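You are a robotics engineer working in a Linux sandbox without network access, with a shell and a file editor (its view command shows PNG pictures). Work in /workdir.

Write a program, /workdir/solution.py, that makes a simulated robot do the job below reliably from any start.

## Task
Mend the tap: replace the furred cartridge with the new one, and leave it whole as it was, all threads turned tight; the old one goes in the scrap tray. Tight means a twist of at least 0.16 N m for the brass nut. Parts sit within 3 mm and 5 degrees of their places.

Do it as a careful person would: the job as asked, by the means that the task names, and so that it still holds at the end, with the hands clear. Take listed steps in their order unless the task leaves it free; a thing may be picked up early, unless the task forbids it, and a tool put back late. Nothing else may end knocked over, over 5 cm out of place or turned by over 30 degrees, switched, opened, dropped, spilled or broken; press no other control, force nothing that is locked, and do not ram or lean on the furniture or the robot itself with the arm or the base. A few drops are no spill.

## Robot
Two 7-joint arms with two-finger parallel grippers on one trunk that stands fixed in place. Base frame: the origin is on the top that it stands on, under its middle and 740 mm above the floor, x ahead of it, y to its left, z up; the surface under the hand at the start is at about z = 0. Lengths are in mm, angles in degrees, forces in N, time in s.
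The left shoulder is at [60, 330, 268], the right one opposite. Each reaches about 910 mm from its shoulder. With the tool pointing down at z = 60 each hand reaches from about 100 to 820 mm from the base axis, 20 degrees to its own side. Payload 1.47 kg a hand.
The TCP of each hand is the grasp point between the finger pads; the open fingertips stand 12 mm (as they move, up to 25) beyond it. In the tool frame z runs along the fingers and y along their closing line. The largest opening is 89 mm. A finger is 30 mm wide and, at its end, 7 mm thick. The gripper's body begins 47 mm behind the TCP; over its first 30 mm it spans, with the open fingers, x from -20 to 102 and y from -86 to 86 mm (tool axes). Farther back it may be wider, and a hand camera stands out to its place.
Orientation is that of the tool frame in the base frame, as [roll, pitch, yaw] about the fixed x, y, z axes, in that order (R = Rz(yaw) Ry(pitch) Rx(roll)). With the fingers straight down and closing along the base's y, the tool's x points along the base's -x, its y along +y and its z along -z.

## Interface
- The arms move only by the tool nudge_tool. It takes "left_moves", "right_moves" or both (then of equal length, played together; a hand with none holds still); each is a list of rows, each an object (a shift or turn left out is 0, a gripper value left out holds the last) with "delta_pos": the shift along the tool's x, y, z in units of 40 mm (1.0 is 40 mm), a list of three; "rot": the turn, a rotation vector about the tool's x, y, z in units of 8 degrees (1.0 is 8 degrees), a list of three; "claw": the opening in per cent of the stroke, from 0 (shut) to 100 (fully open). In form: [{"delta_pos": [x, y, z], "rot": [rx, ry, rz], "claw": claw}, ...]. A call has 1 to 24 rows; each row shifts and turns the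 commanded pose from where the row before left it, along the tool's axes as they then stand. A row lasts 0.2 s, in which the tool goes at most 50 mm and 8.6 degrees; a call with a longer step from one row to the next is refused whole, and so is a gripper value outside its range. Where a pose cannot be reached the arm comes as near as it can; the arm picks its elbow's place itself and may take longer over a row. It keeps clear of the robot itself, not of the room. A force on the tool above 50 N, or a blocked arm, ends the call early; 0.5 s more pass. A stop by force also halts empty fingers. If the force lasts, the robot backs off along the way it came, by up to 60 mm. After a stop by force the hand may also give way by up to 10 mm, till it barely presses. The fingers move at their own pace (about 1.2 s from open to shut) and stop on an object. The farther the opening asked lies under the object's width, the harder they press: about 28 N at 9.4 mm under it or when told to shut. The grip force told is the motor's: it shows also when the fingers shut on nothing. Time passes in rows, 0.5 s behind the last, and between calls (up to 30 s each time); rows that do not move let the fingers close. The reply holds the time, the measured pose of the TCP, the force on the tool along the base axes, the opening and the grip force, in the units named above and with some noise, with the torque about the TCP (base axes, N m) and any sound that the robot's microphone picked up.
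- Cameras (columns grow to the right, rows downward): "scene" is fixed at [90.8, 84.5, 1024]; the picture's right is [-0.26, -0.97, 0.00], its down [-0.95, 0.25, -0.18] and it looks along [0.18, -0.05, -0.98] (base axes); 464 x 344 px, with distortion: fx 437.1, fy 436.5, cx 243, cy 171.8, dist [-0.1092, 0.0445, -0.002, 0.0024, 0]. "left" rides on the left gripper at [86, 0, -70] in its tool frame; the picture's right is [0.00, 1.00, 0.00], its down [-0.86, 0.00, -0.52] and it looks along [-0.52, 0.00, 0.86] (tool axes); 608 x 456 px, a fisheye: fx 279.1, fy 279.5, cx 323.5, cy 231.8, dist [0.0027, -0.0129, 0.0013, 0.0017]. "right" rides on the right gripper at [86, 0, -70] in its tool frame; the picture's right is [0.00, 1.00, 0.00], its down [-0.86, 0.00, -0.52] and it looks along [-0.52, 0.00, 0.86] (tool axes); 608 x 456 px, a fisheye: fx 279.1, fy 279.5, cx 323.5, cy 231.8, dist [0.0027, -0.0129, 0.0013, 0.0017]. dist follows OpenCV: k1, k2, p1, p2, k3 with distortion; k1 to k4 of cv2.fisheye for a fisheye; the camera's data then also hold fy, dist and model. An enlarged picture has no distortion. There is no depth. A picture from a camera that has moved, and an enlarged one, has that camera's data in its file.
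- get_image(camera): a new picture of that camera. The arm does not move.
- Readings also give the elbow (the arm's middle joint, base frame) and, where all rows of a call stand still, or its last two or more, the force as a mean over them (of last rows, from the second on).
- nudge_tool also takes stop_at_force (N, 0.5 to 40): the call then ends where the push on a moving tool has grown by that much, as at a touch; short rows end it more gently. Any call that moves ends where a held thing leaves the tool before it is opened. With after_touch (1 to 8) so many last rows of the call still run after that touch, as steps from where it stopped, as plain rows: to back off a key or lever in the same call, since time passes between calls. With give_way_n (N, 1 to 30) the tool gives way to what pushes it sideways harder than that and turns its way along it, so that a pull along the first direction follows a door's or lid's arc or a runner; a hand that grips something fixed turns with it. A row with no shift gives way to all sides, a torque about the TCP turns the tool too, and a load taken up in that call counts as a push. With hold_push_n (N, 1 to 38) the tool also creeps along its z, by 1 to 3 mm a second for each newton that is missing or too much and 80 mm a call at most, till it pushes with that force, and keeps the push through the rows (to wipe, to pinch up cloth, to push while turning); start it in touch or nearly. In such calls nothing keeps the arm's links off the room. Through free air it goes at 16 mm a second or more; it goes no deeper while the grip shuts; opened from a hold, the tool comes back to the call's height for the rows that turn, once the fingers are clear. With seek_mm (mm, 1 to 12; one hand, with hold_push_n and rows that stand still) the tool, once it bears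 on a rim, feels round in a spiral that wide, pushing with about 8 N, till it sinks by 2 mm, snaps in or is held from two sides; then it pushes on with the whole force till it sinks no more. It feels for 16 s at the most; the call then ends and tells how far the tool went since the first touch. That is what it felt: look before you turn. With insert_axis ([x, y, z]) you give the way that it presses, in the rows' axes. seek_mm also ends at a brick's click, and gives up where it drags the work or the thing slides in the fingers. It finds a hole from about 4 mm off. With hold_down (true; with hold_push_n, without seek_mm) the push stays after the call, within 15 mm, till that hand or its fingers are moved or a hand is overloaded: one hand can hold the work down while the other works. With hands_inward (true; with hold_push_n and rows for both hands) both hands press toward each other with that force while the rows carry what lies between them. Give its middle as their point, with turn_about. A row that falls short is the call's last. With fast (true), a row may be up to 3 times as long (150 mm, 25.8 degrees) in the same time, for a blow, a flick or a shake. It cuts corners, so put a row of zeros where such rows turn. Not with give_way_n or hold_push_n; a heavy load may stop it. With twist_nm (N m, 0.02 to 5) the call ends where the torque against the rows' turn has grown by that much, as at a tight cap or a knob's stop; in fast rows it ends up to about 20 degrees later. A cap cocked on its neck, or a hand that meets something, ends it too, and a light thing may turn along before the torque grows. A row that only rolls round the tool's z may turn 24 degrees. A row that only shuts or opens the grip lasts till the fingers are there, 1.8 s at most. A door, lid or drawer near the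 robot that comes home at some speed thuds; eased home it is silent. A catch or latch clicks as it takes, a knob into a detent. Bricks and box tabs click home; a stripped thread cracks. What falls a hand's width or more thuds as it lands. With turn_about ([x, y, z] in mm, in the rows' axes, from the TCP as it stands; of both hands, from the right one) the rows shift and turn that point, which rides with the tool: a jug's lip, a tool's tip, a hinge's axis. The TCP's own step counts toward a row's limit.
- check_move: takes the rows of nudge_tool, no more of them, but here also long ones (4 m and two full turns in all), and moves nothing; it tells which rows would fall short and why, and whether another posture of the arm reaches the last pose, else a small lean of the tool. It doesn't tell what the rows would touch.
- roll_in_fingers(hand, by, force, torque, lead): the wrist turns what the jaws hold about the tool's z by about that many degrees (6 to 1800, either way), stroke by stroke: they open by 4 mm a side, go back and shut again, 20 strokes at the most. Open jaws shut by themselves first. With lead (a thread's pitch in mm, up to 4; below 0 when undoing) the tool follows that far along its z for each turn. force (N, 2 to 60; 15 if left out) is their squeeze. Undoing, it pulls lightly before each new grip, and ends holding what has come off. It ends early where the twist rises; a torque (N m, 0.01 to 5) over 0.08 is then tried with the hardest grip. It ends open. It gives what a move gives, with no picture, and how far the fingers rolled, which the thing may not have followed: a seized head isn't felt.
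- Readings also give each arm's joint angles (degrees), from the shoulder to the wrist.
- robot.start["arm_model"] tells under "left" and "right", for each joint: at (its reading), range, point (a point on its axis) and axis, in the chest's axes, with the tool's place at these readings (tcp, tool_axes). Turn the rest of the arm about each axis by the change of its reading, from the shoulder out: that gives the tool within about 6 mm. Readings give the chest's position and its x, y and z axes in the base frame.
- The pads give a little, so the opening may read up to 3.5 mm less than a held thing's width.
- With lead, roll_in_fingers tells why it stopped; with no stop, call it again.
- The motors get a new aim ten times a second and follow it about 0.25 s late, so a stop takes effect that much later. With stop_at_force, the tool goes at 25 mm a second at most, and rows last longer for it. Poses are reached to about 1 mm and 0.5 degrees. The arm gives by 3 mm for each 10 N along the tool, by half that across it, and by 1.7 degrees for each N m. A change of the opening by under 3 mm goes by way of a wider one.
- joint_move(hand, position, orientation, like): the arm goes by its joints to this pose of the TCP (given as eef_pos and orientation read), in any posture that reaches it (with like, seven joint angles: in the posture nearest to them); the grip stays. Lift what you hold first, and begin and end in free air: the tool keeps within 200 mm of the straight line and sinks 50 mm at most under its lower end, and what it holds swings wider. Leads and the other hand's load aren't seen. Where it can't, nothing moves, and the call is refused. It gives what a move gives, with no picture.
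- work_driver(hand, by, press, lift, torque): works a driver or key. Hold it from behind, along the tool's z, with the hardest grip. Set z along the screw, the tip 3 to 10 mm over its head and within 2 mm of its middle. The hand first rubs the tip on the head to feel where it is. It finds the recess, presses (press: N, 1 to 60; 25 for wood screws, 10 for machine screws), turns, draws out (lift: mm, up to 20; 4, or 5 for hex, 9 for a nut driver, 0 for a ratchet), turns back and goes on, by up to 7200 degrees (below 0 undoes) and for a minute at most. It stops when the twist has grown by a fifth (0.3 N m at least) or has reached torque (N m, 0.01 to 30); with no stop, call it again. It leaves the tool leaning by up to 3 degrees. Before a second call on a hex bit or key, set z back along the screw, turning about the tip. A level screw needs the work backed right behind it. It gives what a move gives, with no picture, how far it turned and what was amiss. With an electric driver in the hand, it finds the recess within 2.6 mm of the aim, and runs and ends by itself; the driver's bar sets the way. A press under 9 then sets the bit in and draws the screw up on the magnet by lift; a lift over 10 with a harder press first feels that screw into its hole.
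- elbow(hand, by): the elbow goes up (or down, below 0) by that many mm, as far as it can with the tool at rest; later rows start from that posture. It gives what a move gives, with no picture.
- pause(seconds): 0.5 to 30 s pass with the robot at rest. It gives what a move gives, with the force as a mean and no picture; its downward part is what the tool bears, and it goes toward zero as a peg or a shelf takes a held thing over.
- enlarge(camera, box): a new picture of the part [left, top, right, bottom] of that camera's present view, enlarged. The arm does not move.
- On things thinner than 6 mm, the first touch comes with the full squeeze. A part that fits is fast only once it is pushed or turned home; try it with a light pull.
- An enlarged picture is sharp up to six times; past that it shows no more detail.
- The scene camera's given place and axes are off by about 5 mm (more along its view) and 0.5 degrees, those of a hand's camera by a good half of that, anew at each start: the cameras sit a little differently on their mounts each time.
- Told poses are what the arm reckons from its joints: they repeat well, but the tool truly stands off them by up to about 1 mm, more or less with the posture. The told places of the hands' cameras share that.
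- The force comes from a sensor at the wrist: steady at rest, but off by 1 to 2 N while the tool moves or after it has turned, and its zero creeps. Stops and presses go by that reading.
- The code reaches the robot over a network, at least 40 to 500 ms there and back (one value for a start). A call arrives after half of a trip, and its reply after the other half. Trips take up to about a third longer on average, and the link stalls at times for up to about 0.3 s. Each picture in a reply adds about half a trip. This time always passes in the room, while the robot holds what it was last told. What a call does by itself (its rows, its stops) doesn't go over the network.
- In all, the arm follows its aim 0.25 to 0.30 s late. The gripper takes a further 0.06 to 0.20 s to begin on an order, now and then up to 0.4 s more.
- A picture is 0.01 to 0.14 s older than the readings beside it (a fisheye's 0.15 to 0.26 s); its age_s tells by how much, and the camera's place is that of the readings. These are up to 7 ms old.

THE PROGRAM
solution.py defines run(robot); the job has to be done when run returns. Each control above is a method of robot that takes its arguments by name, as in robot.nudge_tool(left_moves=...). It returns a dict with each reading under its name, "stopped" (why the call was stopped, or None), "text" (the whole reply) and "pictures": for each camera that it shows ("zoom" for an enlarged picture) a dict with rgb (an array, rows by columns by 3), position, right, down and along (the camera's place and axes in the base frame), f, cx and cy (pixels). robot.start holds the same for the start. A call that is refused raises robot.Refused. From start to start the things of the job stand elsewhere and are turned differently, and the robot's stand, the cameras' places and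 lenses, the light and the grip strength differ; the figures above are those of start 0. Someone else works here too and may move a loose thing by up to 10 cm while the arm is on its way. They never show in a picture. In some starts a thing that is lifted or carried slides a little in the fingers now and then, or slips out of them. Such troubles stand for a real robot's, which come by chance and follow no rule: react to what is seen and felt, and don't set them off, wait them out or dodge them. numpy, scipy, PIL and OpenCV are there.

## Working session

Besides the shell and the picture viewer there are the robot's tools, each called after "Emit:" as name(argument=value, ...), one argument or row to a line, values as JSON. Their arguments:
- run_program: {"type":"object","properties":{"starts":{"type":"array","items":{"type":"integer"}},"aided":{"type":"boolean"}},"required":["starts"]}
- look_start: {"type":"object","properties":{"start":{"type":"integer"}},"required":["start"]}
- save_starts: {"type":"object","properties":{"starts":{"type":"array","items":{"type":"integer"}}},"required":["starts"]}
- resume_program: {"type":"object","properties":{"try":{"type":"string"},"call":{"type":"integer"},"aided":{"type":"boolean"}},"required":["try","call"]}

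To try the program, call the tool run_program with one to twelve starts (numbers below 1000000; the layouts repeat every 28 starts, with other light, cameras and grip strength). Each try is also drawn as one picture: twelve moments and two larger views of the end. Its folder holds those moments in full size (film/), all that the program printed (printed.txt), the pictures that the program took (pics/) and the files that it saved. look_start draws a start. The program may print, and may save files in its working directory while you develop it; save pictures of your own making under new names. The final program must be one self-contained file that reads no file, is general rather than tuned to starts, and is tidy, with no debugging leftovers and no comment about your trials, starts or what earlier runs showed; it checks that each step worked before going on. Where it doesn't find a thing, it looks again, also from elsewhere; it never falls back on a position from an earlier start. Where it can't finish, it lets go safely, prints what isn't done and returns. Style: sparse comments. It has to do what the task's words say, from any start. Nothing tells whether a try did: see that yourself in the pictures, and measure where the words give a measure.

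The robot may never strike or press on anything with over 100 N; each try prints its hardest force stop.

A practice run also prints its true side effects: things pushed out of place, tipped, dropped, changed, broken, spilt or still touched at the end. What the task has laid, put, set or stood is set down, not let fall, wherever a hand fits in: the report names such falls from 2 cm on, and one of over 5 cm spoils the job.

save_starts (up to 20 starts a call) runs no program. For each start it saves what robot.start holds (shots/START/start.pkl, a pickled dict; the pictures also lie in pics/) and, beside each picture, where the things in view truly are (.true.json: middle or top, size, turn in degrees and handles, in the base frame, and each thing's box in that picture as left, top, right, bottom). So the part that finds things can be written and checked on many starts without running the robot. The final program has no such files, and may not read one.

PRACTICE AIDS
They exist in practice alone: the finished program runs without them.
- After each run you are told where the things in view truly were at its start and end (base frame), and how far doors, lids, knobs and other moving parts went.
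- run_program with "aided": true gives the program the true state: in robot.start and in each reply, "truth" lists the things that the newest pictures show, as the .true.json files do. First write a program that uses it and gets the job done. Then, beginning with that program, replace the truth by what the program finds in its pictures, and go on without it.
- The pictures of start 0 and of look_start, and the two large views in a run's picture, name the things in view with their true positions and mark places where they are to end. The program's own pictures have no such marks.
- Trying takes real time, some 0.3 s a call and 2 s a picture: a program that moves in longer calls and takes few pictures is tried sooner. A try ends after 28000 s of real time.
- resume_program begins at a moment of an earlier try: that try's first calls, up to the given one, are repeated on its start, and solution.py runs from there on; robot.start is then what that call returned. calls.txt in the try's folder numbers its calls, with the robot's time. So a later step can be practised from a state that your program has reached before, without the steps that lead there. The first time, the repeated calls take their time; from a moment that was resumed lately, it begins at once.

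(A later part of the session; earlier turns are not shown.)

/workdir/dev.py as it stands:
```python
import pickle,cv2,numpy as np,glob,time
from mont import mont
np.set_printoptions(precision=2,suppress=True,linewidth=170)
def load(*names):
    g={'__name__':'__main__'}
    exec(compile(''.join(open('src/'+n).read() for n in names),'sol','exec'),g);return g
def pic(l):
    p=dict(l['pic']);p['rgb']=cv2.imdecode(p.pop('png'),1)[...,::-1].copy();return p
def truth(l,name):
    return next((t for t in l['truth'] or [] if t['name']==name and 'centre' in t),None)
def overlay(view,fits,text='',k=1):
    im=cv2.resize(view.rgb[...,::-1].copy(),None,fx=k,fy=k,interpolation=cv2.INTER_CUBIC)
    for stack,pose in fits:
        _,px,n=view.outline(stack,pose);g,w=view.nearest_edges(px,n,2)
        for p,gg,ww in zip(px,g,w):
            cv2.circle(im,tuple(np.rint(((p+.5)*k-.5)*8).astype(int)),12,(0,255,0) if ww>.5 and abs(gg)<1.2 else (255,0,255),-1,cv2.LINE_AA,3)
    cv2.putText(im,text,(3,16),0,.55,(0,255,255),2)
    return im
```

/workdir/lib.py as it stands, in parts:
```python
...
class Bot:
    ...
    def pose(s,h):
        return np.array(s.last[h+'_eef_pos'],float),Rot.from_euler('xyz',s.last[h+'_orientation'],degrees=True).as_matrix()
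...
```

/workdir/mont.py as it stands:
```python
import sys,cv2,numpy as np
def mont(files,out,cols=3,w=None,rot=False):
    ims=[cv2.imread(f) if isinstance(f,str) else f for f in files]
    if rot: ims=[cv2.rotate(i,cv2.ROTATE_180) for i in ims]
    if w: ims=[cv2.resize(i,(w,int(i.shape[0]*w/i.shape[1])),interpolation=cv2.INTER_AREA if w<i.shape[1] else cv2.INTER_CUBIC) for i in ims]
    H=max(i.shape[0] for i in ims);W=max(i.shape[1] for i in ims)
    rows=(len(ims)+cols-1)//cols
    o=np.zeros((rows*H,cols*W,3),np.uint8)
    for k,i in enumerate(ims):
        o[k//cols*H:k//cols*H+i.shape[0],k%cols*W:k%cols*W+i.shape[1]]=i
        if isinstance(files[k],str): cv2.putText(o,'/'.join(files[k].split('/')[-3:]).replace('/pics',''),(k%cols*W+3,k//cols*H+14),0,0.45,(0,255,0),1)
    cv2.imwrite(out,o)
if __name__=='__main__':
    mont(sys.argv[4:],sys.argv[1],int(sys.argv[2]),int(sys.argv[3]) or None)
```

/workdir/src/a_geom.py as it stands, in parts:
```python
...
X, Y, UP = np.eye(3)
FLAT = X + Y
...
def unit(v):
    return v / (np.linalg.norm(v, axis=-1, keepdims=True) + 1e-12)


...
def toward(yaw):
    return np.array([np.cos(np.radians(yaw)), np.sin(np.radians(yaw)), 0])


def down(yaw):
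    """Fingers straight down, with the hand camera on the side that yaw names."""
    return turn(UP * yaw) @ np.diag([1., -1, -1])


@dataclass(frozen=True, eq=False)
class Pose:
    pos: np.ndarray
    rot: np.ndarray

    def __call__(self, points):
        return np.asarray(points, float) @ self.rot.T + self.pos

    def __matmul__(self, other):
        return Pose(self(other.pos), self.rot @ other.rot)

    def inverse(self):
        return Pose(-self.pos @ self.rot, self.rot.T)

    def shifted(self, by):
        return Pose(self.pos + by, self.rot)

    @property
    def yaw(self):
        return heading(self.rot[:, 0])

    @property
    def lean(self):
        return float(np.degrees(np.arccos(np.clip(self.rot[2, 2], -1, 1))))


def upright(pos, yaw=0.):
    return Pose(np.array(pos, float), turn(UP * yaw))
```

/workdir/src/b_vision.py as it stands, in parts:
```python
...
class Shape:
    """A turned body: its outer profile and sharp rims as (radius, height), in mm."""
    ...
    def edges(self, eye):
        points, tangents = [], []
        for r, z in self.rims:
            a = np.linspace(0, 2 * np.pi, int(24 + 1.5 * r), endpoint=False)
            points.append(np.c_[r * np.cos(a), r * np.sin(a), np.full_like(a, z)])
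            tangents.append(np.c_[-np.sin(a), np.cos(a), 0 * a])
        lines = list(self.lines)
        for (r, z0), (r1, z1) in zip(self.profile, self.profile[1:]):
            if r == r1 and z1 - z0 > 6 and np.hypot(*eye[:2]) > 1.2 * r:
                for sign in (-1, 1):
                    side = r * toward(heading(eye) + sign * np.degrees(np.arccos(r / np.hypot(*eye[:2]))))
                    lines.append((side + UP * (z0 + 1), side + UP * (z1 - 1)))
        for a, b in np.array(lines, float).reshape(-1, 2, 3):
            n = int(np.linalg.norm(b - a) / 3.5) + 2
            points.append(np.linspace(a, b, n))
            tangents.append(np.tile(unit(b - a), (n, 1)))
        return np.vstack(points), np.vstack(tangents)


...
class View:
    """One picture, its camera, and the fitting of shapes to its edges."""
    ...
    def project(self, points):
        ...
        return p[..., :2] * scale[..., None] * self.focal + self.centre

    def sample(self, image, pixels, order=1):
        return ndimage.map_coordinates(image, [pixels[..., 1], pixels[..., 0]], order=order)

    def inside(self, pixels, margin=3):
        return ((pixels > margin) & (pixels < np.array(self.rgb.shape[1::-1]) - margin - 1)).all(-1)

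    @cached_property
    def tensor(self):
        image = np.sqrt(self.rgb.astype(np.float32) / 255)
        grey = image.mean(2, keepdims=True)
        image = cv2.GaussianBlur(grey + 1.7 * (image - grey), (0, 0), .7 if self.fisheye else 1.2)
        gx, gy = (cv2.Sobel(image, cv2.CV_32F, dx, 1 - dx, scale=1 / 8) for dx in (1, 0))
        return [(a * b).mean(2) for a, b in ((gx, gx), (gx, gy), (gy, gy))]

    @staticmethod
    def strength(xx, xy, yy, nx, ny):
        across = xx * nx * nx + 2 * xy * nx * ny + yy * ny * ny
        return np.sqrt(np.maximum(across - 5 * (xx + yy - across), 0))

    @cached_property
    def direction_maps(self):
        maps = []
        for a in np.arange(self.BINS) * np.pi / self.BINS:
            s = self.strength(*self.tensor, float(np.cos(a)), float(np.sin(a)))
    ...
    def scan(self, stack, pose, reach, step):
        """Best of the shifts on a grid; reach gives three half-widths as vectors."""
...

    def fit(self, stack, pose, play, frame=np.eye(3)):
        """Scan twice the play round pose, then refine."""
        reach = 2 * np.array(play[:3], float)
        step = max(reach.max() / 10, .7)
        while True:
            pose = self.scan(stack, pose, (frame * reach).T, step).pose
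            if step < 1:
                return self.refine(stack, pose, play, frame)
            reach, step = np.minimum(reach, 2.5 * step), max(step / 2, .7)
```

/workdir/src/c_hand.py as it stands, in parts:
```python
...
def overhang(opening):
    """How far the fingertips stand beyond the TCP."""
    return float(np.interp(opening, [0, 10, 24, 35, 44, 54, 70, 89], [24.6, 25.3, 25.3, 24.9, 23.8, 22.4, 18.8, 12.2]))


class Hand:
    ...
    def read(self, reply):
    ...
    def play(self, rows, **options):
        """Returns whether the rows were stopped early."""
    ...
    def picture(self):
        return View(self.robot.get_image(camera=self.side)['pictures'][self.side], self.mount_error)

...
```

```bash
cd /workdir; cat >> dev.py <<'E'
import json
def filepic(f):
    d=json.load(open(f[:-4]+'.json'));d['rgb']=cv2.imread(f)[...,::-1].copy();return d
E
cat > t5.py <<'E'
from dev import *
globals().update(load('a_geom.py','b_vision.py'))
import re
xs,ys=np.arange(0,640,2.5),np.arange(-600,450,2.5)
G=np.stack(np.meshgrid(xs,ys,[4.],indexing='ij'),-1)[:,:,0]
ims=[]
for d in sorted(glob.glob('runs/015_*')):
    f=sorted(glob.glob(d+'/pics/*_right.png'))[2]
    v=View(filepic(f),np.zeros(6))
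    lg=np.log(cv2.GaussianBlur(v.rgb.astype(np.float32),(0,0),1)+8)
    px=v.project(G);c=np.stack([v.sample(lg[...,k],px) for k in range(3)],-1)
    ch=np.stack([c[...,0]-c[...,1],c[...,2]-c[...,1]],-1);warm=ch[...,0]-ch[...,1]
    core=(G[...,0]>150)&(G[...,0]<450)&(abs(G[...,1])<400)
    W=np.median(ch[core&(warm>.3)],0);B=np.median(ch[core&(warm<-.15)],0);lw=np.median(c[...,1][core&(warm>.3)]);lb=np.median(c[...,1][core&(warm<-.15)])
    t=(ch-B)@(W-B)/((W-B)@(W-B));side=(ch-B)@unit((W-B)[::-1]*[1,-1])
    print(d,W,B,'%.2f %.2f'%(lw,lb),'wood t',np.percentile(t[core&(t>.6)],[2,20,80,90]),'side',np.percentile(side[core&(t>.6)&(t<1.3)],[1,99]),'board',np.percentile(t[core&(t<.2)],[1,20,80,98]))
    if len(ims)<12:
        ims.append(np.uint8(np.clip(np.exp(c[...,::-1])-8,0,255)))
        ims.append(cv2.applyColorMap(np.uint8(np.clip((t+.75)/2.5,0,1)*255),cv2.COLORMAP_TURBO))
        ims.append(cv2.applyColorMap(np.uint8(np.clip(side/.6+.5,0,1)*255),cv2.COLORMAP_TURBO))
mont(ims,'v/a.png',3)
E
python3 t5.py
```

```text
runs/015_start28 [ 0.27 -0.44] [-0.16  0.21] 4.68 4.39 wood t [0.69 0.93 1.08 1.27] side [-0.72  0.16] board [-0.1  -0.02  0.02  0.16]
runs/015_start29 [ 0.29 -0.49] [-0.13  0.15] 4.77 4.49 wood t [0.68 0.93 1.08 1.4 ] side [-0.78  0.09] board [-0.07 -0.03  0.04  0.16]
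runs/015_start30 [ 0.28 -0.49] [-0.13  0.16] 4.92 4.70 wood t [0.68 0.91 1.09 1.23] side [-0.76  0.08] board [-0.06 -0.02  0.03  0.17]
runs/015_start31 [ 0.32 -0.48] [-0.08  0.17] 4.96 4.63 wood t [0.72 0.93 1.07 1.32] side [-0.08  0.1 ] board [-0.05 -0.02  0.03  0.17]
runs/015_start32 [ 0.3  -0.48] [-0.11  0.16] 4.64 4.42 wood t [0.68 0.92 1.09 1.31] side [-0.73  0.04] board [-0.1  -0.02  0.03  0.17]
runs/015_start34 [ 0.27 -0.46] [-0.13  0.19] 4.93 4.67 wood t [0.69 0.92 1.09 1.19] side [-0.72  0.19] board [-0.1  -0.02  0.03  0.16]
runs/015_start35 [ 0.29 -0.47] [-0.12  0.18] 4.75 4.50 wood t [0.66 0.92 1.08 1.41] side [-0.78  0.1 ] board [-0.1  -0.03  0.04  0.17]
runs/015_start37 [ 0.27 -0.47] [-0.14  0.17] 4.88 4.61 wood t [0.67 0.92 1.08 1.44] side [-0.75  0.09] board [-0.06 -0.02  0.04  0.17]
runs/015_start38 [ 0.27 -0.45] [-0.16  0.2 ] 4.83 4.48 wood t [0.7  0.94 1.06 1.11] side [-0.45  0.09] board [-0.11 -0.03  0.03  0.16]
runs/015_start39 [ 0.22 -0.42] [-0.2   0.25] 4.87 4.64 wood t [0.68 0.89 1.06 1.31] side [-0.83  0.16] board [-0.06 -0.03  0.03  0.16]
runs/015_start40 [ 0.29 -0.49] [-0.12  0.16] 4.85 4.60 wood t [0.66 0.91 1.1  1.34] side [-0.75  0.1 ] board [-0.08 -0.02  0.02  0.15]
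runs/015_start41 [ 0.34 -0.53] [-0.08  0.15] 4.63 4.41 wood t [0.68 0.91 1.08 1.31] side [-0.79  0.16] board [-0.07 -0.02  0.04  0.17]
```

View /workdir/v/a.png

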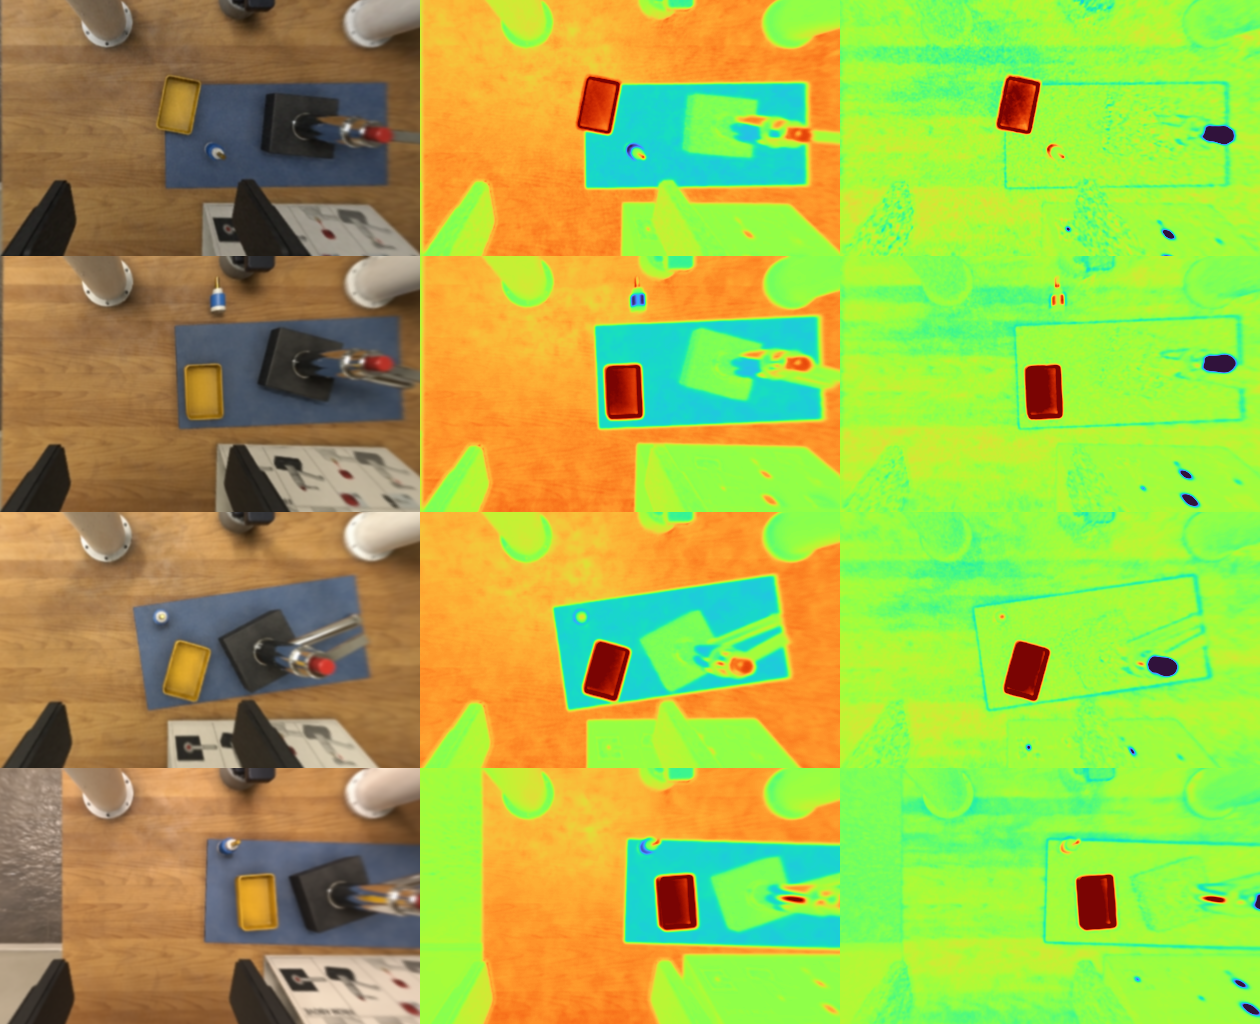

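```bash
cd /workdir; python3 - <<'E'
s=open('src/b_vision.py').read()
s=s.replace('''    def sample(self, image''','''    def sample(self, image''')
s=s.replace('''    @cached_property
    def tensor(self):''','''    def colours(self, points):
        """Log red/green, log blue/green and log green at points; NaN outside the picture."""
        logs = np.log(cv2.GaussianBlur(self.rgb.astype(np.float32), (0, 0), .8) + 8)
        pixels = self.project(points)
        red, green, blue = (self.sample(logs[..., k], pixels) for k in range(3))
        return np.where(self.inside(pixels)[..., None], np.stack([red - green, blue - green, green], -1), np.nan)

    @cached_property
    def tensor(self):''')
s=s.replace("def sample(self, image, pixels, order=1):","@staticmethod\n    def sample(image, pixels):").replace("order=order)","order=1)")
s=s.replace('''        lines = list(self.lines)
''','''        lines = list(self.lines)
''')
s+='''@dataclass(frozen=True, eq=False)
class Part:
    name: str
    shape: Shape
    seat: float  # height of its foot on the tap
    entry: float  # height of its foot where the fit becomes close
    hold: float  # fingertips above its foot
    tint: str

    @property
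    def stack(self):
        return [(self.shape, 0)]

    @property
    def width(self):
        return 2 * self.shape.radius

    @property
    def middle(self):
        return UP * self.shape.height / 2

    @property
    def grip(self):
        """The tool's pose in the part's frame, when it is held from above."""
        return Pose(UP * (self.hold + overhang(self.width)), down(0))


CARTRIDGE = Shape(((16.3, 0), (17.5, 1.2), (17.5, 38.7), (16.4, 40), (12, 40.01), (12, 52.4), (10.5, 54), (5, 54.01),
                   (5, 82.8), (3.8, 84)),
                  ((17.5, 1.2), (17.5, 9.8), (17.5, 38.7), (12, 40), (12, 52.4), (5, 54), (5, 82.8), (3.8, 84)))
HANDLE = tuple(((24, y, 15), (87, y, 15)) for y in (-9, 9)) + (((89, -7, 15), (89, 7, 15)),)
OLD = Part('furred cartridge', CARTRIDGE, 117, 135, 23, 'brown')
NEW = replace(OLD, name='new cartridge', tint='blue')
NUT = Part('nut', Shape(((23.75, 0), (23.75, 32), (22.75, 33)),
                        ((23.75, 0), (23.75, 32), (22.75, 33), (12.6, 33)), 12.6), 127.4, 141, 13, 'yellow')
SHROUD = Part('shroud', Shape(((27, 0), (27, 39), (25, 43), (20, 46)),
                              ((27, 0), (27, 39), (25, 43), (20, 46), (12.8, 46)), 12.8), 123, 160, 20, 'chrome')
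LEVER = Part('lever', Shape(((22, 0), (22, 17), (19, 20)), ((22, 17), (19, 20), (5.4, 20)), 5.4, HANDLE),
             170.8, 201, 2, 'chrome')
CAP = Part('cap', Shape(((12, 0), (12, 12), (10, 14)), ((12, 0), (12, 12), (10, 14))), 191, 201, 2.5, 'red')
NECK = (Shape(((27, 0), (27, 63), (20.2, 63.01), (20.2, 75)), ((27, 63), (17.9, 73.8), (19.1, 75), (20.2, 75)), 17.9), 60)
STEM = (Shape(((5, 0), (5, 8.8), (3.8, 10)), ((5, 8.8), (3.8, 10))), 191)
PLATE_TOP = 45.5
PLATE = (Shape(((27, 0), (27, 120)), (), lines=tuple(
    line for s in (-1, 1) for line in (((-70, 70 * s, 0), (70, 70 * s, 0)), ((75 * s, -65, 0), (75 * s, 65, 0))))), PLATE_TOP)
BOARD_TOP = 8.
TRAY_FLOOR = 4.


'''
open('src/b_vision.py','w').write(s)
E
cat > src/d_bench.py <<'E'
@dataclass(frozen=True, eq=False)
class Block:
    """An obstacle: a rounded rectangle that reaches up to top."""
    pose: Pose
    half: tuple
    radius: float
    top: float

    def distance(self, points):
        local = np.abs(self.pose.inverse()(points)[..., :2]) - self.half
        return np.linalg.norm(np.maximum(local, 0), axis=-1) - self.radius


def hull(opening):
    """Points on the outside of the hand and wrist, in the tool frame."""
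    half = opening / 2
    points = [(x, s * y, overhang(opening)) for x in (-15, 15) for y in (half, half + 12) for s in (-1, 1)]
    points += [(x, s * y, z) for x in (-20, 20) for y, z in ((half + 40, -15), (86, -47)) for s in (-1, 1)]
    points += [(x, y, -47) for x in (-25, 20, 65, 105) for y in (-45, 0, 45)]
    points += [55 * toward(a) - UP * z for z in (120, 190, 260) for a in range(0, 360, 60)]
    return np.array(points, float)


class Bench:
    """A map of the table, seen from above: its colours and where it is bare."""
    CELL = 4.
    CORNER = np.array([0., -600, 0])
    SIZE = (170, 280)

    def __init__(self, views):
        i, j = np.indices(self.SIZE)
        self.cells = self.CORNER + self.CELL * np.stack([i, j, 0 * i], -1)
        colours = np.array([view.colours(self.cells) for view in views])[..., :2]
        warmth = colours[..., 0] - colours[..., 1]
        middle = np.median(warmth[np.isfinite(warmth)])
        self.wood = np.median(colours[warmth > middle - .2], 0)
        self.board = np.median(colours[warmth < middle - .85], 0)
        self.level = np.full(self.SIZE, np.nan)
        for view in views:
            level = self.bare(view)
            self.level = np.where(np.isfinite(level), level, self.level)

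    def index(self, points):
        cell = np.rint((points - self.CORNER) / self.CELL).astype(int)
        return tuple(np.clip(cell[..., k], 0, self.SIZE[k] - 1) for k in range(2))

    def tones(self, view, points):
        """Warmth (board 0, wood 1), yellowness (red below 0) and log brightness against the bench."""
        colours = view.colours(points)
        span, chroma = self.wood - self.board, colours[..., :2] - self.board
        warmth = chroma @ span / (span @ span)
        plain = colours[..., 2][(np.abs(warmth - 1) < .25) | (np.abs(warmth) < .15)]
        return warmth, chroma @ unit(span[::-1] * [1, -1]), colours[..., 2] - (np.median(plain) if plain.size else 0)

    def bare(self, view):
        """Height of the bare table or board in each cell, NaN where the view shows something else."""
        warmth, yellow, _ = self.tones(view, self.cells + UP * BOARD_TOP / 2)
        plain = np.abs(yellow) < .17
        return np.select([plain & (np.abs(warmth - 1.02) < .34), plain & (np.abs(warmth) < .16)], [0, BOARD_TOP], np.nan)

    def tinted(self, view, tint, height):
        warmth, yellow, light = self.tones(view, self.cells + UP * height)
        return {'red': yellow < -.25,
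                'yellow': (yellow > .2) & (warmth > .8),
                'blue': warmth < -.14,
                'chrome': (np.abs(warmth - .42) < .2) & (light > -.5),
                'brown': (warmth > .65) & (light < -.4)}[tint]

    def spots(self, view, tint, height, allowed=True):
        """Places where the tint is densest, best first."""
        density = ndimage.gaussian_filter((self.tinted(view, tint, height) & allowed).astype(float), 12 / self.CELL)
        peaks = (density == ndimage.maximum_filter(density, 11)) & (density > .04)
        return self.cells[peaks][np.argsort(-density[peaks])]

    def tray(self, view):
        labels, count = ndimage.label(ndimage.binary_opening(self.tinted(view, 'yellow', 30), iterations=2))
        for label in range(1, count + 1):
            (x, y), sides, angle = cv2.minAreaRect(self.cells[labels == label][:, :2].astype(np.float32))
            if np.abs(np.sort(sides) - [84, 128]).max() < 16:
                return upright([x, y, 0], angle if sides[0] > sides[1] else angle + 90)
        return None

    def support(self, point, radius):
        """Height of what a thing of that radius would stand on at point."""
        near = self.level[np.linalg.norm((self.cells - point) * FLAT, axis=-1) < radius + 30]
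        return BOARD_TOP if (near == BOARD_TOP).sum() > (near == 0).sum() else 0.

    def flat_room(self):
        """Distance from each cell to the edge of the table, the board or a thing."""
        return self.CELL * sum(ndimage.distance_transform_edt(ndimage.median_filter(self.level == z, 3)) for z in (0, BOARD_TOP))

    def mark_unknown(self, blocks):
        """Whatever is neither bare nor one of the known blocks counts as tall."""
        known = np.isfinite(self.level) | np.any([block.distance(self.cells) < 30 for block in blocks], 0)
        self.unknown_room = self.CELL * ndimage.distance_transform_edt(~ndimage.binary_opening(~known, iterations=2))

    def room(self, points, blocks):
        """Least sideways gap between each set of points and anything that stands as high."""
        gaps = np.where(points[..., 2] < 280, self.unknown_room[self.index(points)] + .15 * points[..., 2] - 15, 99)
        for block in blocks:
            gaps = np.minimum(gaps, np.where(points[..., 2] < block.top + 8, block.distance(points), 99))
        return gaps.min(-1)


E
cat > t6.py <<'E'
from dev import *
globals().update(load('a_geom.py','b_vision.py','c_hand.py','d_bench.py'))
ims=[]
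for d in sorted(glob.glob('runs/015_*')):
    V=[View(filepic(f),np.zeros(6)) for f in sorted(glob.glob(d+'/pics/*_right.png'))[1:]]
    t0=time.time();B=Bench(V)
    T={t['name']:t for t in json.load(open(sorted(glob.glob('shots/%d/pics/000_scene.true.json'%(int(d.split('start')[1])%28)))[0]))['things'] if 'centre' in t}
    print(d,B.wood,B.board,'cap',T['lever cap']['centre'][:2],[B.spots(v,'red',200)[:3,:2].tolist() for v in V])
    print('   cart',T['new cartridge']['centre'][:2],[B.spots(v,'blue',25)[:3,:2].tolist() for v in V])
    print('   tray',T.get('scrap tray',{}).get('centre'),T.get('scrap tray',{}).get('yaw'),[(p.pos[:2].round().tolist(),round(p.yaw)) if p else None for p in map(B.tray,V)],'%.1f'%(time.time()-t0))
    im=np.zeros((*B.SIZE,3),np.uint8);im[B.level==0]=(60,130,200);im[B.level==8]=(200,120,60);im[B.tinted(V[0],'blue',25)]=(255,255,255)
    ims.append(cv2.resize(im,None,fx=1.7,fy=1.7,interpolation=0))
mont(ims,'v/a.png',4)
E
python3 t6.py
```

```text
runs/015_start28 [ 0.27 -0.46] [-0.15  0.21] cap [316.0, 131.0] [[[44.0, 216.0], [312.0, 128.0], [504.0, 116.0]], [[32.0, 4.0], [0.0, 48.0], [312.0, 120.0]]]
   cart [377.0, -71.0] [[[368.0, -64.0]], [[368.0, -80.0]]]
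   tray [267.0, -156.0, 22.0] 79.0 [([258.0, -156.0], 169), None] 0.5
runs/015_start29 [ 0.3  -0.52] [-0.12  0.15] cap [264.0, 132.0] [[[268.0, 128.0], [472.0, 144.0], [36.0, 224.0]], [[24.0, 12.0], [268.0, 120.0], [272.0, 120.0]]]
   cart [95.0, -58.0] [[[112.0, -56.0]], [[116.0, -64.0]]]
   tray [331.0, -94.0, 22.0] -87.0 [None, ([335.0, -99.0], 4)] 0.4
runs/015_start30 [ 0.28 -0.52] [-0.12  0.15] cap [341.0, 41.0] [[[340.0, 40.0], [344.0, 40.0], [48.0, 200.0]], [[36.0, -4.0], [0.0, 44.0], [340.0, 36.0]]]
   cart [261.0, -197.0] [[[264.0, -196.0]], [[268.0, -216.0]]]
   tray [388.0, -137.0, 22.0] 74.0 [([390.0, -139.0], 165), ([389.0, -139.0], 165)] 0.5
runs/015_start31 [ 0.31 -0.44] [-0.26  0.35] cap [309.0, 209.0] [[[312.0, 204.0], [32.0, 256.0], [432.0, 236.0]], [[8.0, 48.0], [312.0, 200.0], [472.0, 168.0]]]
   cart [197.0, -41.0] [[], [[208.0, -52.0]]]
   tray None None [None, ([331.0, 26.0], 4)] 0.3
runs/015_start32 [ 0.31 -0.52] [-0.11  0.16] cap [353.0, 79.0] [[[44.0, 220.0], [352.0, 80.0], [512.0, 88.0]], [[32.0, 8.0], [0.0, 56.0], [352.0, 76.0]]]
   cart [150.0, -64.0] [[[164.0, -64.0], [164.0, -60.0], [168.0, -64.0]], [[168.0, -64.0]]]
   tray [385.0, -133.0, 22.0] -86.0 [None, ([386.0, -132.0], 5)] 0.5
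runs/015_start34 [ 0.28 -0.48] [-0.13  0.19] cap [347.0, 103.0] [[[44.0, 220.0], [344.0, 100.0], [508.0, 64.0]], [[36.0, 4.0], [0.0, 56.0], [344.0, 96.0]]]
   cart [394.0, -85.0] [[[384.0, -84.0]], [[388.0, -92.0]]]
   tray [297.0, -164.0, 22.0] 1.0 [None, None] 0.5
runs/015_start35 [ 0.29 -0.5 ] [-0.12  0.18] cap [301.0, 98.0] [[[304.0, 96.0], [472.0, 84.0], [432.0, 104.0]], [[24.0, 12.0], [304.0, 88.0], [472.0, 20.0]]]
   cart [182.0, -37.0] [[[192.0, -32.0]], [[188.0, -48.0]]]
   tray [337.0, -123.0, 22.0] -87.0 [None, ([338.0, -126.0], 4)] 0.3
runs/015_start37 [ 0.27 -0.5 ] [-0.14  0.17] cap [310.0, 93.0] [[[308.0, 92.0], [468.0, 88.0], [432.0, 108.0]], [[20.0, 16.0], [308.0, 88.0], [468.0, 24.0]]]
   cart [126.0, -88.0] [[], [[128.0, -100.0]]]
   tray [348.0, -113.0, 22.0] -88.0 [None, ([346.0, -114.0], 180)] 0.3
runs/015_start38 [ 0.27 -0.47] [-0.16  0.2 ] cap [380.0, 142.0] [[[44.0, 240.0], [376.0, 136.0], [512.0, 160.0]], [[32.0, 24.0], [0.0, 76.0], [380.0, 132.0]]]
   cart [276.0, -41.0] [[[276.0, -36.0]], [[276.0, -56.0]]]
   tray [380.0, -40.0, 22.0] -90.0 [None, ([382.0, -46.0], 180)] 0.3
runs/015_start39 [ 0.22 -0.42] [-0.2   0.25] cap [269.0, 45.0] [[[264.0, 48.0], [468.0, 48.0], [432.0, 76.0]], [[264.0, 44.0], [20.0, 8.0], [428.0, -12.0]]]
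   cart [205.0, -220.0] [[[204.0, -212.0]], []]
   tray [351.0, -188.0, 22.0] -84.0 [([342.0, -186.0], 5), None] 0.3
runs/015_start40 [ 0.3  -0.51] [-0.11  0.15] cap [367.0, 92.0] [[[364.0, 92.0], [44.0, 208.0], [512.0, 52.0]], [[32.0, 0.0], [364.0, 96.0], [0.0, 44.0]]]
   cart [212.0, -55.0] [[[220.0, -48.0]], [[212.0, -56.0]]]
   tray [405.0, -78.0, 22.0] 43.0 [([404.0, -76.0], 135), ([402.0, -76.0], 135)] 0.3
runs/015_start41 [ 0.34 -0.54] [-0.07  0.14] cap [301.0, 69.0] [[[300.0, 68.0], [472.0, 76.0], [432.0, 100.0]], [[24.0, 12.0], [300.0, 60.0], [472.0, 12.0]]]
   cart [354.0, -79.0] [[[352.0, -72.0]], [[352.0, -88.0]]]
   tray [237.0, -117.0, 22.0] 100.0 [None, ([239.0, -132.0], 29)] 0.4
```

View /workdir/v/a.png

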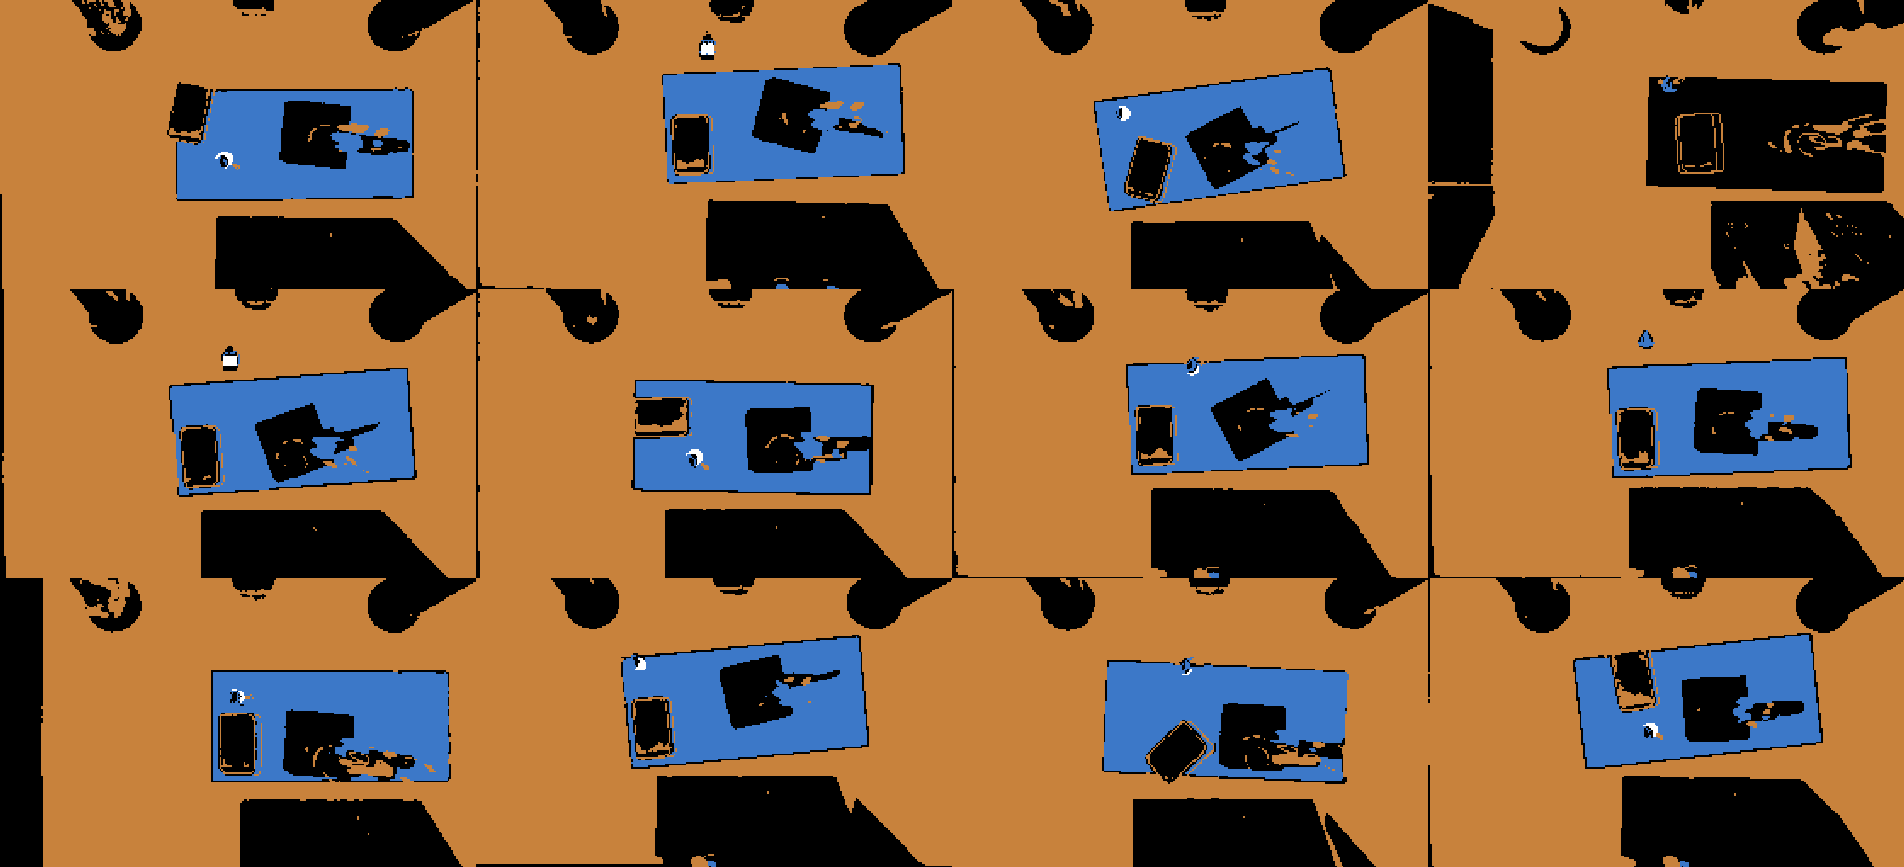

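```bash
cd /workdir; python3 - <<'E'
s=open('src/d_bench.py').read()
s=s.replace('''        middle = np.median(warmth[np.isfinite(warmth)])
        self.wood = np.median(colours[warmth > middle - .2], 0)
        self.board = np.median(colours[warmth < middle - .85], 0)
''','''        self.board, self.wood = (np.median(colours[np.abs(warmth - np.nanpercentile(warmth, share)) < .15], 0)
                                 for share in (4, 70))
''')
s=s.replace("plain = np.abs(yellow) < .17","plain = np.abs(yellow) < .13")
s=s.replace("'yellow': (yellow > .2) & (warmth > .8),","'yellow': (yellow > .14) & (warmth > .8),")
s=s.replace("'blue': warmth < -.14,","'blue': np.clip(-5 * np.nan_to_num(warmth) - .4, 0, 1),")
s=s.replace("(self.tinted(view, tint, height) & allowed).astype(float)","1. * self.tinted(view, tint, height) * allowed").replace("density > .04","density > .02")
a=s.index('    def tray(');b=s.index('    def support')
s=s[:a]+'''    def trays(self, view):
        """Rough poses of the large yellow patches."""
        patches = ndimage.binary_fill_holes(ndimage.binary_closing(self.tinted(view, 'yellow', 30), iterations=2))
        labels, count = ndimage.label(ndimage.binary_opening(patches))
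        for label in range(1, count + 1):
            (x, y), sides, angle = cv2.minAreaRect(self.cells[labels == label][:, :2].astype(np.float32))
            if 45 < min(sides) < 140 and 85 < max(sides) < 200:
                yield upright([x, y, BOARD_TOP], angle if sides[0] > sides[1] else angle + 90)

'''+s[b:]
open('src/d_bench.py','w').write(s)
s=open('src/b_vision.py').read()
a=s.index('PLATE_TOP =');
s=s[:a]+'''

def rectangle(x, y, z):
    return tuple(line for s in (-1, 1) for line in (((8 - x, s * y, z), (x - 8, s * y, z)), ((s * x, 8 - y, z), (s * x, y - 8, z))))


PLATE_TOP, BOARD_TOP, TRAY_FLOOR = 45.5, 8., 4.
PLATE = (Shape(((27, 0), (27.1, 120)), (), lines=rectangle(75, 70, 0)), PLATE_TOP)
TRAY = (Shape(((0, 0), (.1, 28)), (), lines=rectangle(65, 42.5, 27.5) + rectangle(62, 39.5, 27.5)), 0)


'''
s=s.replace('''    def fit(self, stack, pose, play, frame=np.eye(3)):''','''    def best_fit(self, stack, guesses, play):
        """Scan round every guess, and fit from the three most promising."""
        reach = np.diag([2 * play[0], 2 * play[1], 0.])
        scans = sorted((self.scan(stack, pose, reach, max(play[0] / 4, 1.5)) for pose in guesses), key=lambda f: -f.match)
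        close = np.minimum(play, [3, 3, 4, 5, 5, 5])
        return max((self.fit(stack, scan.pose, close) for scan in scans[:3]), key=lambda f: f.match)

    def fit(self, stack, pose, play, frame=np.eye(3)):''')
open('src/b_vision.py','w').write(s)
E
cat > t7.py <<'E'
from dev import *
globals().update(load('a_geom.py','b_vision.py','c_hand.py','d_bench.py'))
ims=[]
for d in sorted(glob.glob('runs/015_*')):
    V=[View(filepic(f),np.zeros(6)) for f in sorted(glob.glob(d+'/pics/*_right.png'))[1:]]
    Z=[View(filepic(f),np.zeros(6)) for f in sorted(glob.glob(d+'/pics/*_zoom.png'))]
    B=Bench(V)
    T={t['name']:t for t in json.load(open(sorted(glob.glob('shots/%d/pics/000_scene.true.json'%(int(d.split('start')[1])%28)))[0]))['things'] if 'centre' in t}
    print(d,B.wood,B.board,'cart',T['new cartridge']['centre'][:2],[B.spots(v,'blue',25)[:3,:2].tolist() for v in V])
    print('   tray',T.get('scrap tray',{}).get('centre'),T.get('scrap tray',{}).get('yaw'),[[(p.pos[:2].round().tolist(),round(p.yaw)) for p in B.trays(v)] for v in V])
    t0=time.time();out=[]
    for v in V+Z:
        g=next(B.trays(V[1]));f=v.best_fit([TRAY],[upright(g.pos,g.yaw+a) for a in range(-30,31,5)],(12,12,3,0,0,3));out.append((f.pose.pos.round(1).tolist(),round(f.pose.yaw),round(f.match,2)))
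    print('     ',out,'%.1f'%(time.time()-t0));tr=f.pose
    c=[p for p in B.spots(V[0],'red',203) if p[0]>120][0];st=[(SHROUD.shape,123),(replace(LEVER.shape,lines=()),170.8),(CAP.shape,191)]
    z=Z[0];f=z.fit(st,upright(c),(7,7,3,0,0,0));full=[PLATE,(SHROUD.shape,123),(LEVER.shape,170.8),(CAP.shape,191)]
    g=z.best_fit(full,[upright(f.pose.pos,a) for a in range(0,360,4)],(1,1,1,0,0,2))
    print('   tap',T['lever cap']['centre'],T['lever cap']['yaw']+180,f.pose.pos,'%.2f'%f.match,'%.1f %.2f'%(g.pose.yaw,g.match),'%.1f'%(time.time()-t0))
    ims.append(overlay(z,[(full,g.pose),([TRAY],tr)]))
mont(ims[:6],'v/a.png',3)
E
python3 t7.py
```

```text
runs/015_start28 [ 0.27 -0.47] [-0.15  0.21] cart [377.0, -71.0] [[[364.0, -68.0]], [[368.0, -80.0], [336.0, 200.0]]]
   tray [267.0, -156.0, 22.0] 79.0 [[([263.0, -157.0], 169)], [([261.0, -158.0], 169)]]
      [([262.3, -154.2, 8.9], 169, 0.59), ([261.6, -158.5, 6.8], 169, 0.69), ([265.4, -143.7, 6.2], 169, 0.41), ([262.0, -157.6, 6.2], 169, 0.83)] 2.3
   tap [316.0, 131.0, 198.0] 84.0 [312.23 131.3   -3.14] 0.59 84.4 0.55 3.2
runs/015_start29 [ 0.3  -0.53] [-0.12  0.15] cart [95.0, -58.0] [[[112.0, -56.0]], [[116.0, -64.0], [284.0, 204.0]]]
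   tray [331.0, -94.0, 22.0] -87.0 [[([334.0, -94.0], 180)], [([336.0, -98.0], 180)]]
      [([331.9, -92.9, 6.4], -178, 0.7), ([334.2, -102.2, 17.5], -178, 0.64), ([332.9, -93.7, 7.7], -176, 0.45), ([335.1, -97.2, 6.3], -178, 0.59)] 2.2
   tap [264.0, 132.0, 198.0] 76.0 [268.65 129.51  -2.67] 0.57 75.3 0.55 3.1
runs/015_start30 [ 0.29 -0.52] [-0.12  0.15] cart [261.0, -197.0] [[[264.0, -192.0]], [[268.0, -212.0]]]
   tray [388.0, -137.0, 22.0] 74.0 [[([390.0, -139.0], 165)], [([389.0, -140.0], 165)]]
      [([386.4, -134.8, 13.2], 163, 0.53), ([386.9, -140.7, 13.7], 165, 0.59), ([390.6, -135.0, 11.9], 164, 0.52), ([388.8, -139.1, 10.0], 165, 0.56)] 2.1
   tap [341.0, 41.0, 198.0] 118.0 [342.11  40.41   1.29] 0.53 117.4 0.50 3.0
runs/015_start31 [ 0.33 -0.5 ] [-0.08  0.17] cart [197.0, -41.0] [[[208.0, -32.0]], [[204.0, -48.0]]]
   tray None None [[([331.0, 29.0], 5)], [([331.0, 27.0], 4)]]
      [([331.1, 29.6, 6.3], 4, 0.66), ([330.4, 27.1, 9.4], 5, 0.56), ([331.8, 30.1, 5.9], 4, 0.92), ([331.8, 20.4, 7.1], 4, 0.26)] 1.9
   tap [309.0, 209.0, 198.0] 109.0 [312.48 209.03  -2.05] 0.49 -71.3 0.45 2.8
runs/015_start32 [ 0.31 -0.52] [-0.11  0.16] cart [150.0, -64.0] [[[164.0, -60.0]], [[168.0, -64.0], [380.0, 140.0]]]
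   tray [385.0, -133.0, 22.0] -86.0 [[([386.0, -130.0], 4)], [([385.0, -131.0], 4)]]
      [([384.4, -127.3, 9.9], 4, 0.68), ([382.5, -133.7, 15.4], 4, 0.68), ([384.7, -124.5, 19.0], 4, 0.41), ([385.5, -131.6, 10.1], 4, 0.54)] 2.0
   tap [353.0, 79.0, 198.0] 109.0 [354.03  80.68  -0.35] 0.55 109.3 0.58 2.9
runs/015_start34 [ 0.28 -0.49] [-0.13  0.19] cart [394.0, -85.0] [[[388.0, -80.0]], [[388.0, -92.0], [372.0, 168.0]]]
   tray [297.0, -164.0, 22.0] 1.0 [[([296.0, -166.0], 90)], [([298.0, -166.0], 90)]]
      [([296.4, -163.7, 5.0], 92, 0.58), ([296.6, -166.5, 9.5], 91, 0.61), ([296.7, -158.1, 6.6], 91, 0.48), ([297.4, -165.5, 7.3], 91, 0.95)] 2.0
   tap [347.0, 103.0, 198.0] 92.0 [346.68 101.85  -0.5 ] 0.56 92.3 0.61 3.0
runs/015_start35 [ 0.3 -0.5] [-0.12  0.18] cart [182.0, -37.0] [[[192.0, -32.0]], [[188.0, -48.0], [320.0, 160.0]]]
   tray [337.0, -123.0, 22.0] -87.0 [[([338.0, -124.0], 180)], [([338.0, -126.0], 180)]]
      [([336.7, -121.5, 7.6], -178, 0.68), ([337.5, -126.9, 8.6], -177, 0.65), ([337.7, -118.6, 16.3], -177, 0.54), ([338.5, -125.4, 6.7], -177, 0.58)] 2.0
   tap [301.0, 98.0, 198.0] 118.0 [303.54  96.6   -2.78] 0.54 116.4 0.49 2.9
runs/015_start37 [ 0.28 -0.51] [-0.14  0.17] cart [126.0, -88.0] [[], [[128.0, -96.0]]]
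   tray [348.0, -113.0, 22.0] -88.0 [[([346.0, -112.0], 3)], [([344.0, -114.0], 180)]]
      [([344.8, -110.0, 11.4], -176, 0.58), ([343.5, -115.3, 13.3], -178, 0.55), ([345.7, -110.4, 10.8], -176, 0.47), ([344.8, -113.4, 10.5], -178, 0.62)] 1.9
   tap [310.0, 93.0, 198.0] 86.0 [308.56  92.77  -1.2 ] 0.51 85.9 0.54 2.8
runs/015_start38 [ 0.27 -0.48] [-0.16  0.2 ] cart [276.0, -41.0] [[[276.0, -32.0]], [[276.0, -56.0]]]
   tray [380.0, -40.0, 22.0] -90.0 [[([380.0, -44.0], 180)], [([382.0, -46.0], 0)]]
      [([379.6, -41.8, 12.4], 1, 0.65), ([379.7, -46.8, 10.2], 0, 0.59), ([380.2, -39.7, 12.7], 0, 0.49), ([381.1, -45.2, 7.6], 0, 0.56)] 1.9
   tap [380.0, 142.0, 198.0] 86.0 [380.81 138.42   1.18] 0.62 85.3 0.55 2.9
runs/015_start39 [ 0.22 -0.42] [-0.2   0.25] cart [205.0, -220.0] [[[204.0, -212.0]], []]
   tray [351.0, -188.0, 22.0] -84.0 [[([347.0, -186.0], 6)], [([347.0, -185.0], 6)]]
      [([345.4, -182.4, 12.2], 7, 0.59), ([344.9, -186.4, 13.5], 5, 0.73), ([345.2, -172.2, 10.3], 6, 0.47), ([346.3, -185.3, 10.6], 5, 0.84)] 2.0
   tap [269.0, 45.0, 198.0] 104.0 [265.83  48.55   3.1 ] 0.60 103.7 0.55 2.8
runs/015_start40 [ 0.3  -0.52] [-0.11  0.15] cart [212.0, -55.0] [[[220.0, -48.0]], [[212.0, -56.0], [368.0, 172.0]]]
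   tray [405.0, -78.0, 22.0] 43.0 [[([405.0, -77.0], 135)], [([404.0, -76.0], 135)]]
      [([399.7, -72.4, 12.2], 133, 0.55), ([401.2, -75.8, 14.1], 133, 0.61), ([400.5, -72.6, 12.8], 133, 0.68), ([401.9, -75.3, 14.0], 133, 0.81)] 1.9
   tap [367.0, 92.0, 198.0] 87.0 [364.26  93.59   4.89] 0.58 87.9 0.54 2.8
runs/015_start41 [ 0.35 -0.55] [-0.07  0.14] cart [354.0, -79.0] [[[352.0, -72.0]], [[348.0, -88.0]]]
   tray [237.0, -117.0, 22.0] 100.0 [[([239.0, -117.0], 10)], [([239.0, -121.0], 11)]]
      [([238.7, -115.0, 6.6], 10, 0.56), ([239.8, -120.6, 7.8], 10, 0.52), ([239.4, -117.7, 8.2], 10, 0.89), ([239.9, -119.9, 7.8], 10, 0.73)] 1.9
   tap [301.0, 69.0, 198.0] 93.0 [302.71  68.69  -1.35] 0.55 92.6 0.53 2.8
```

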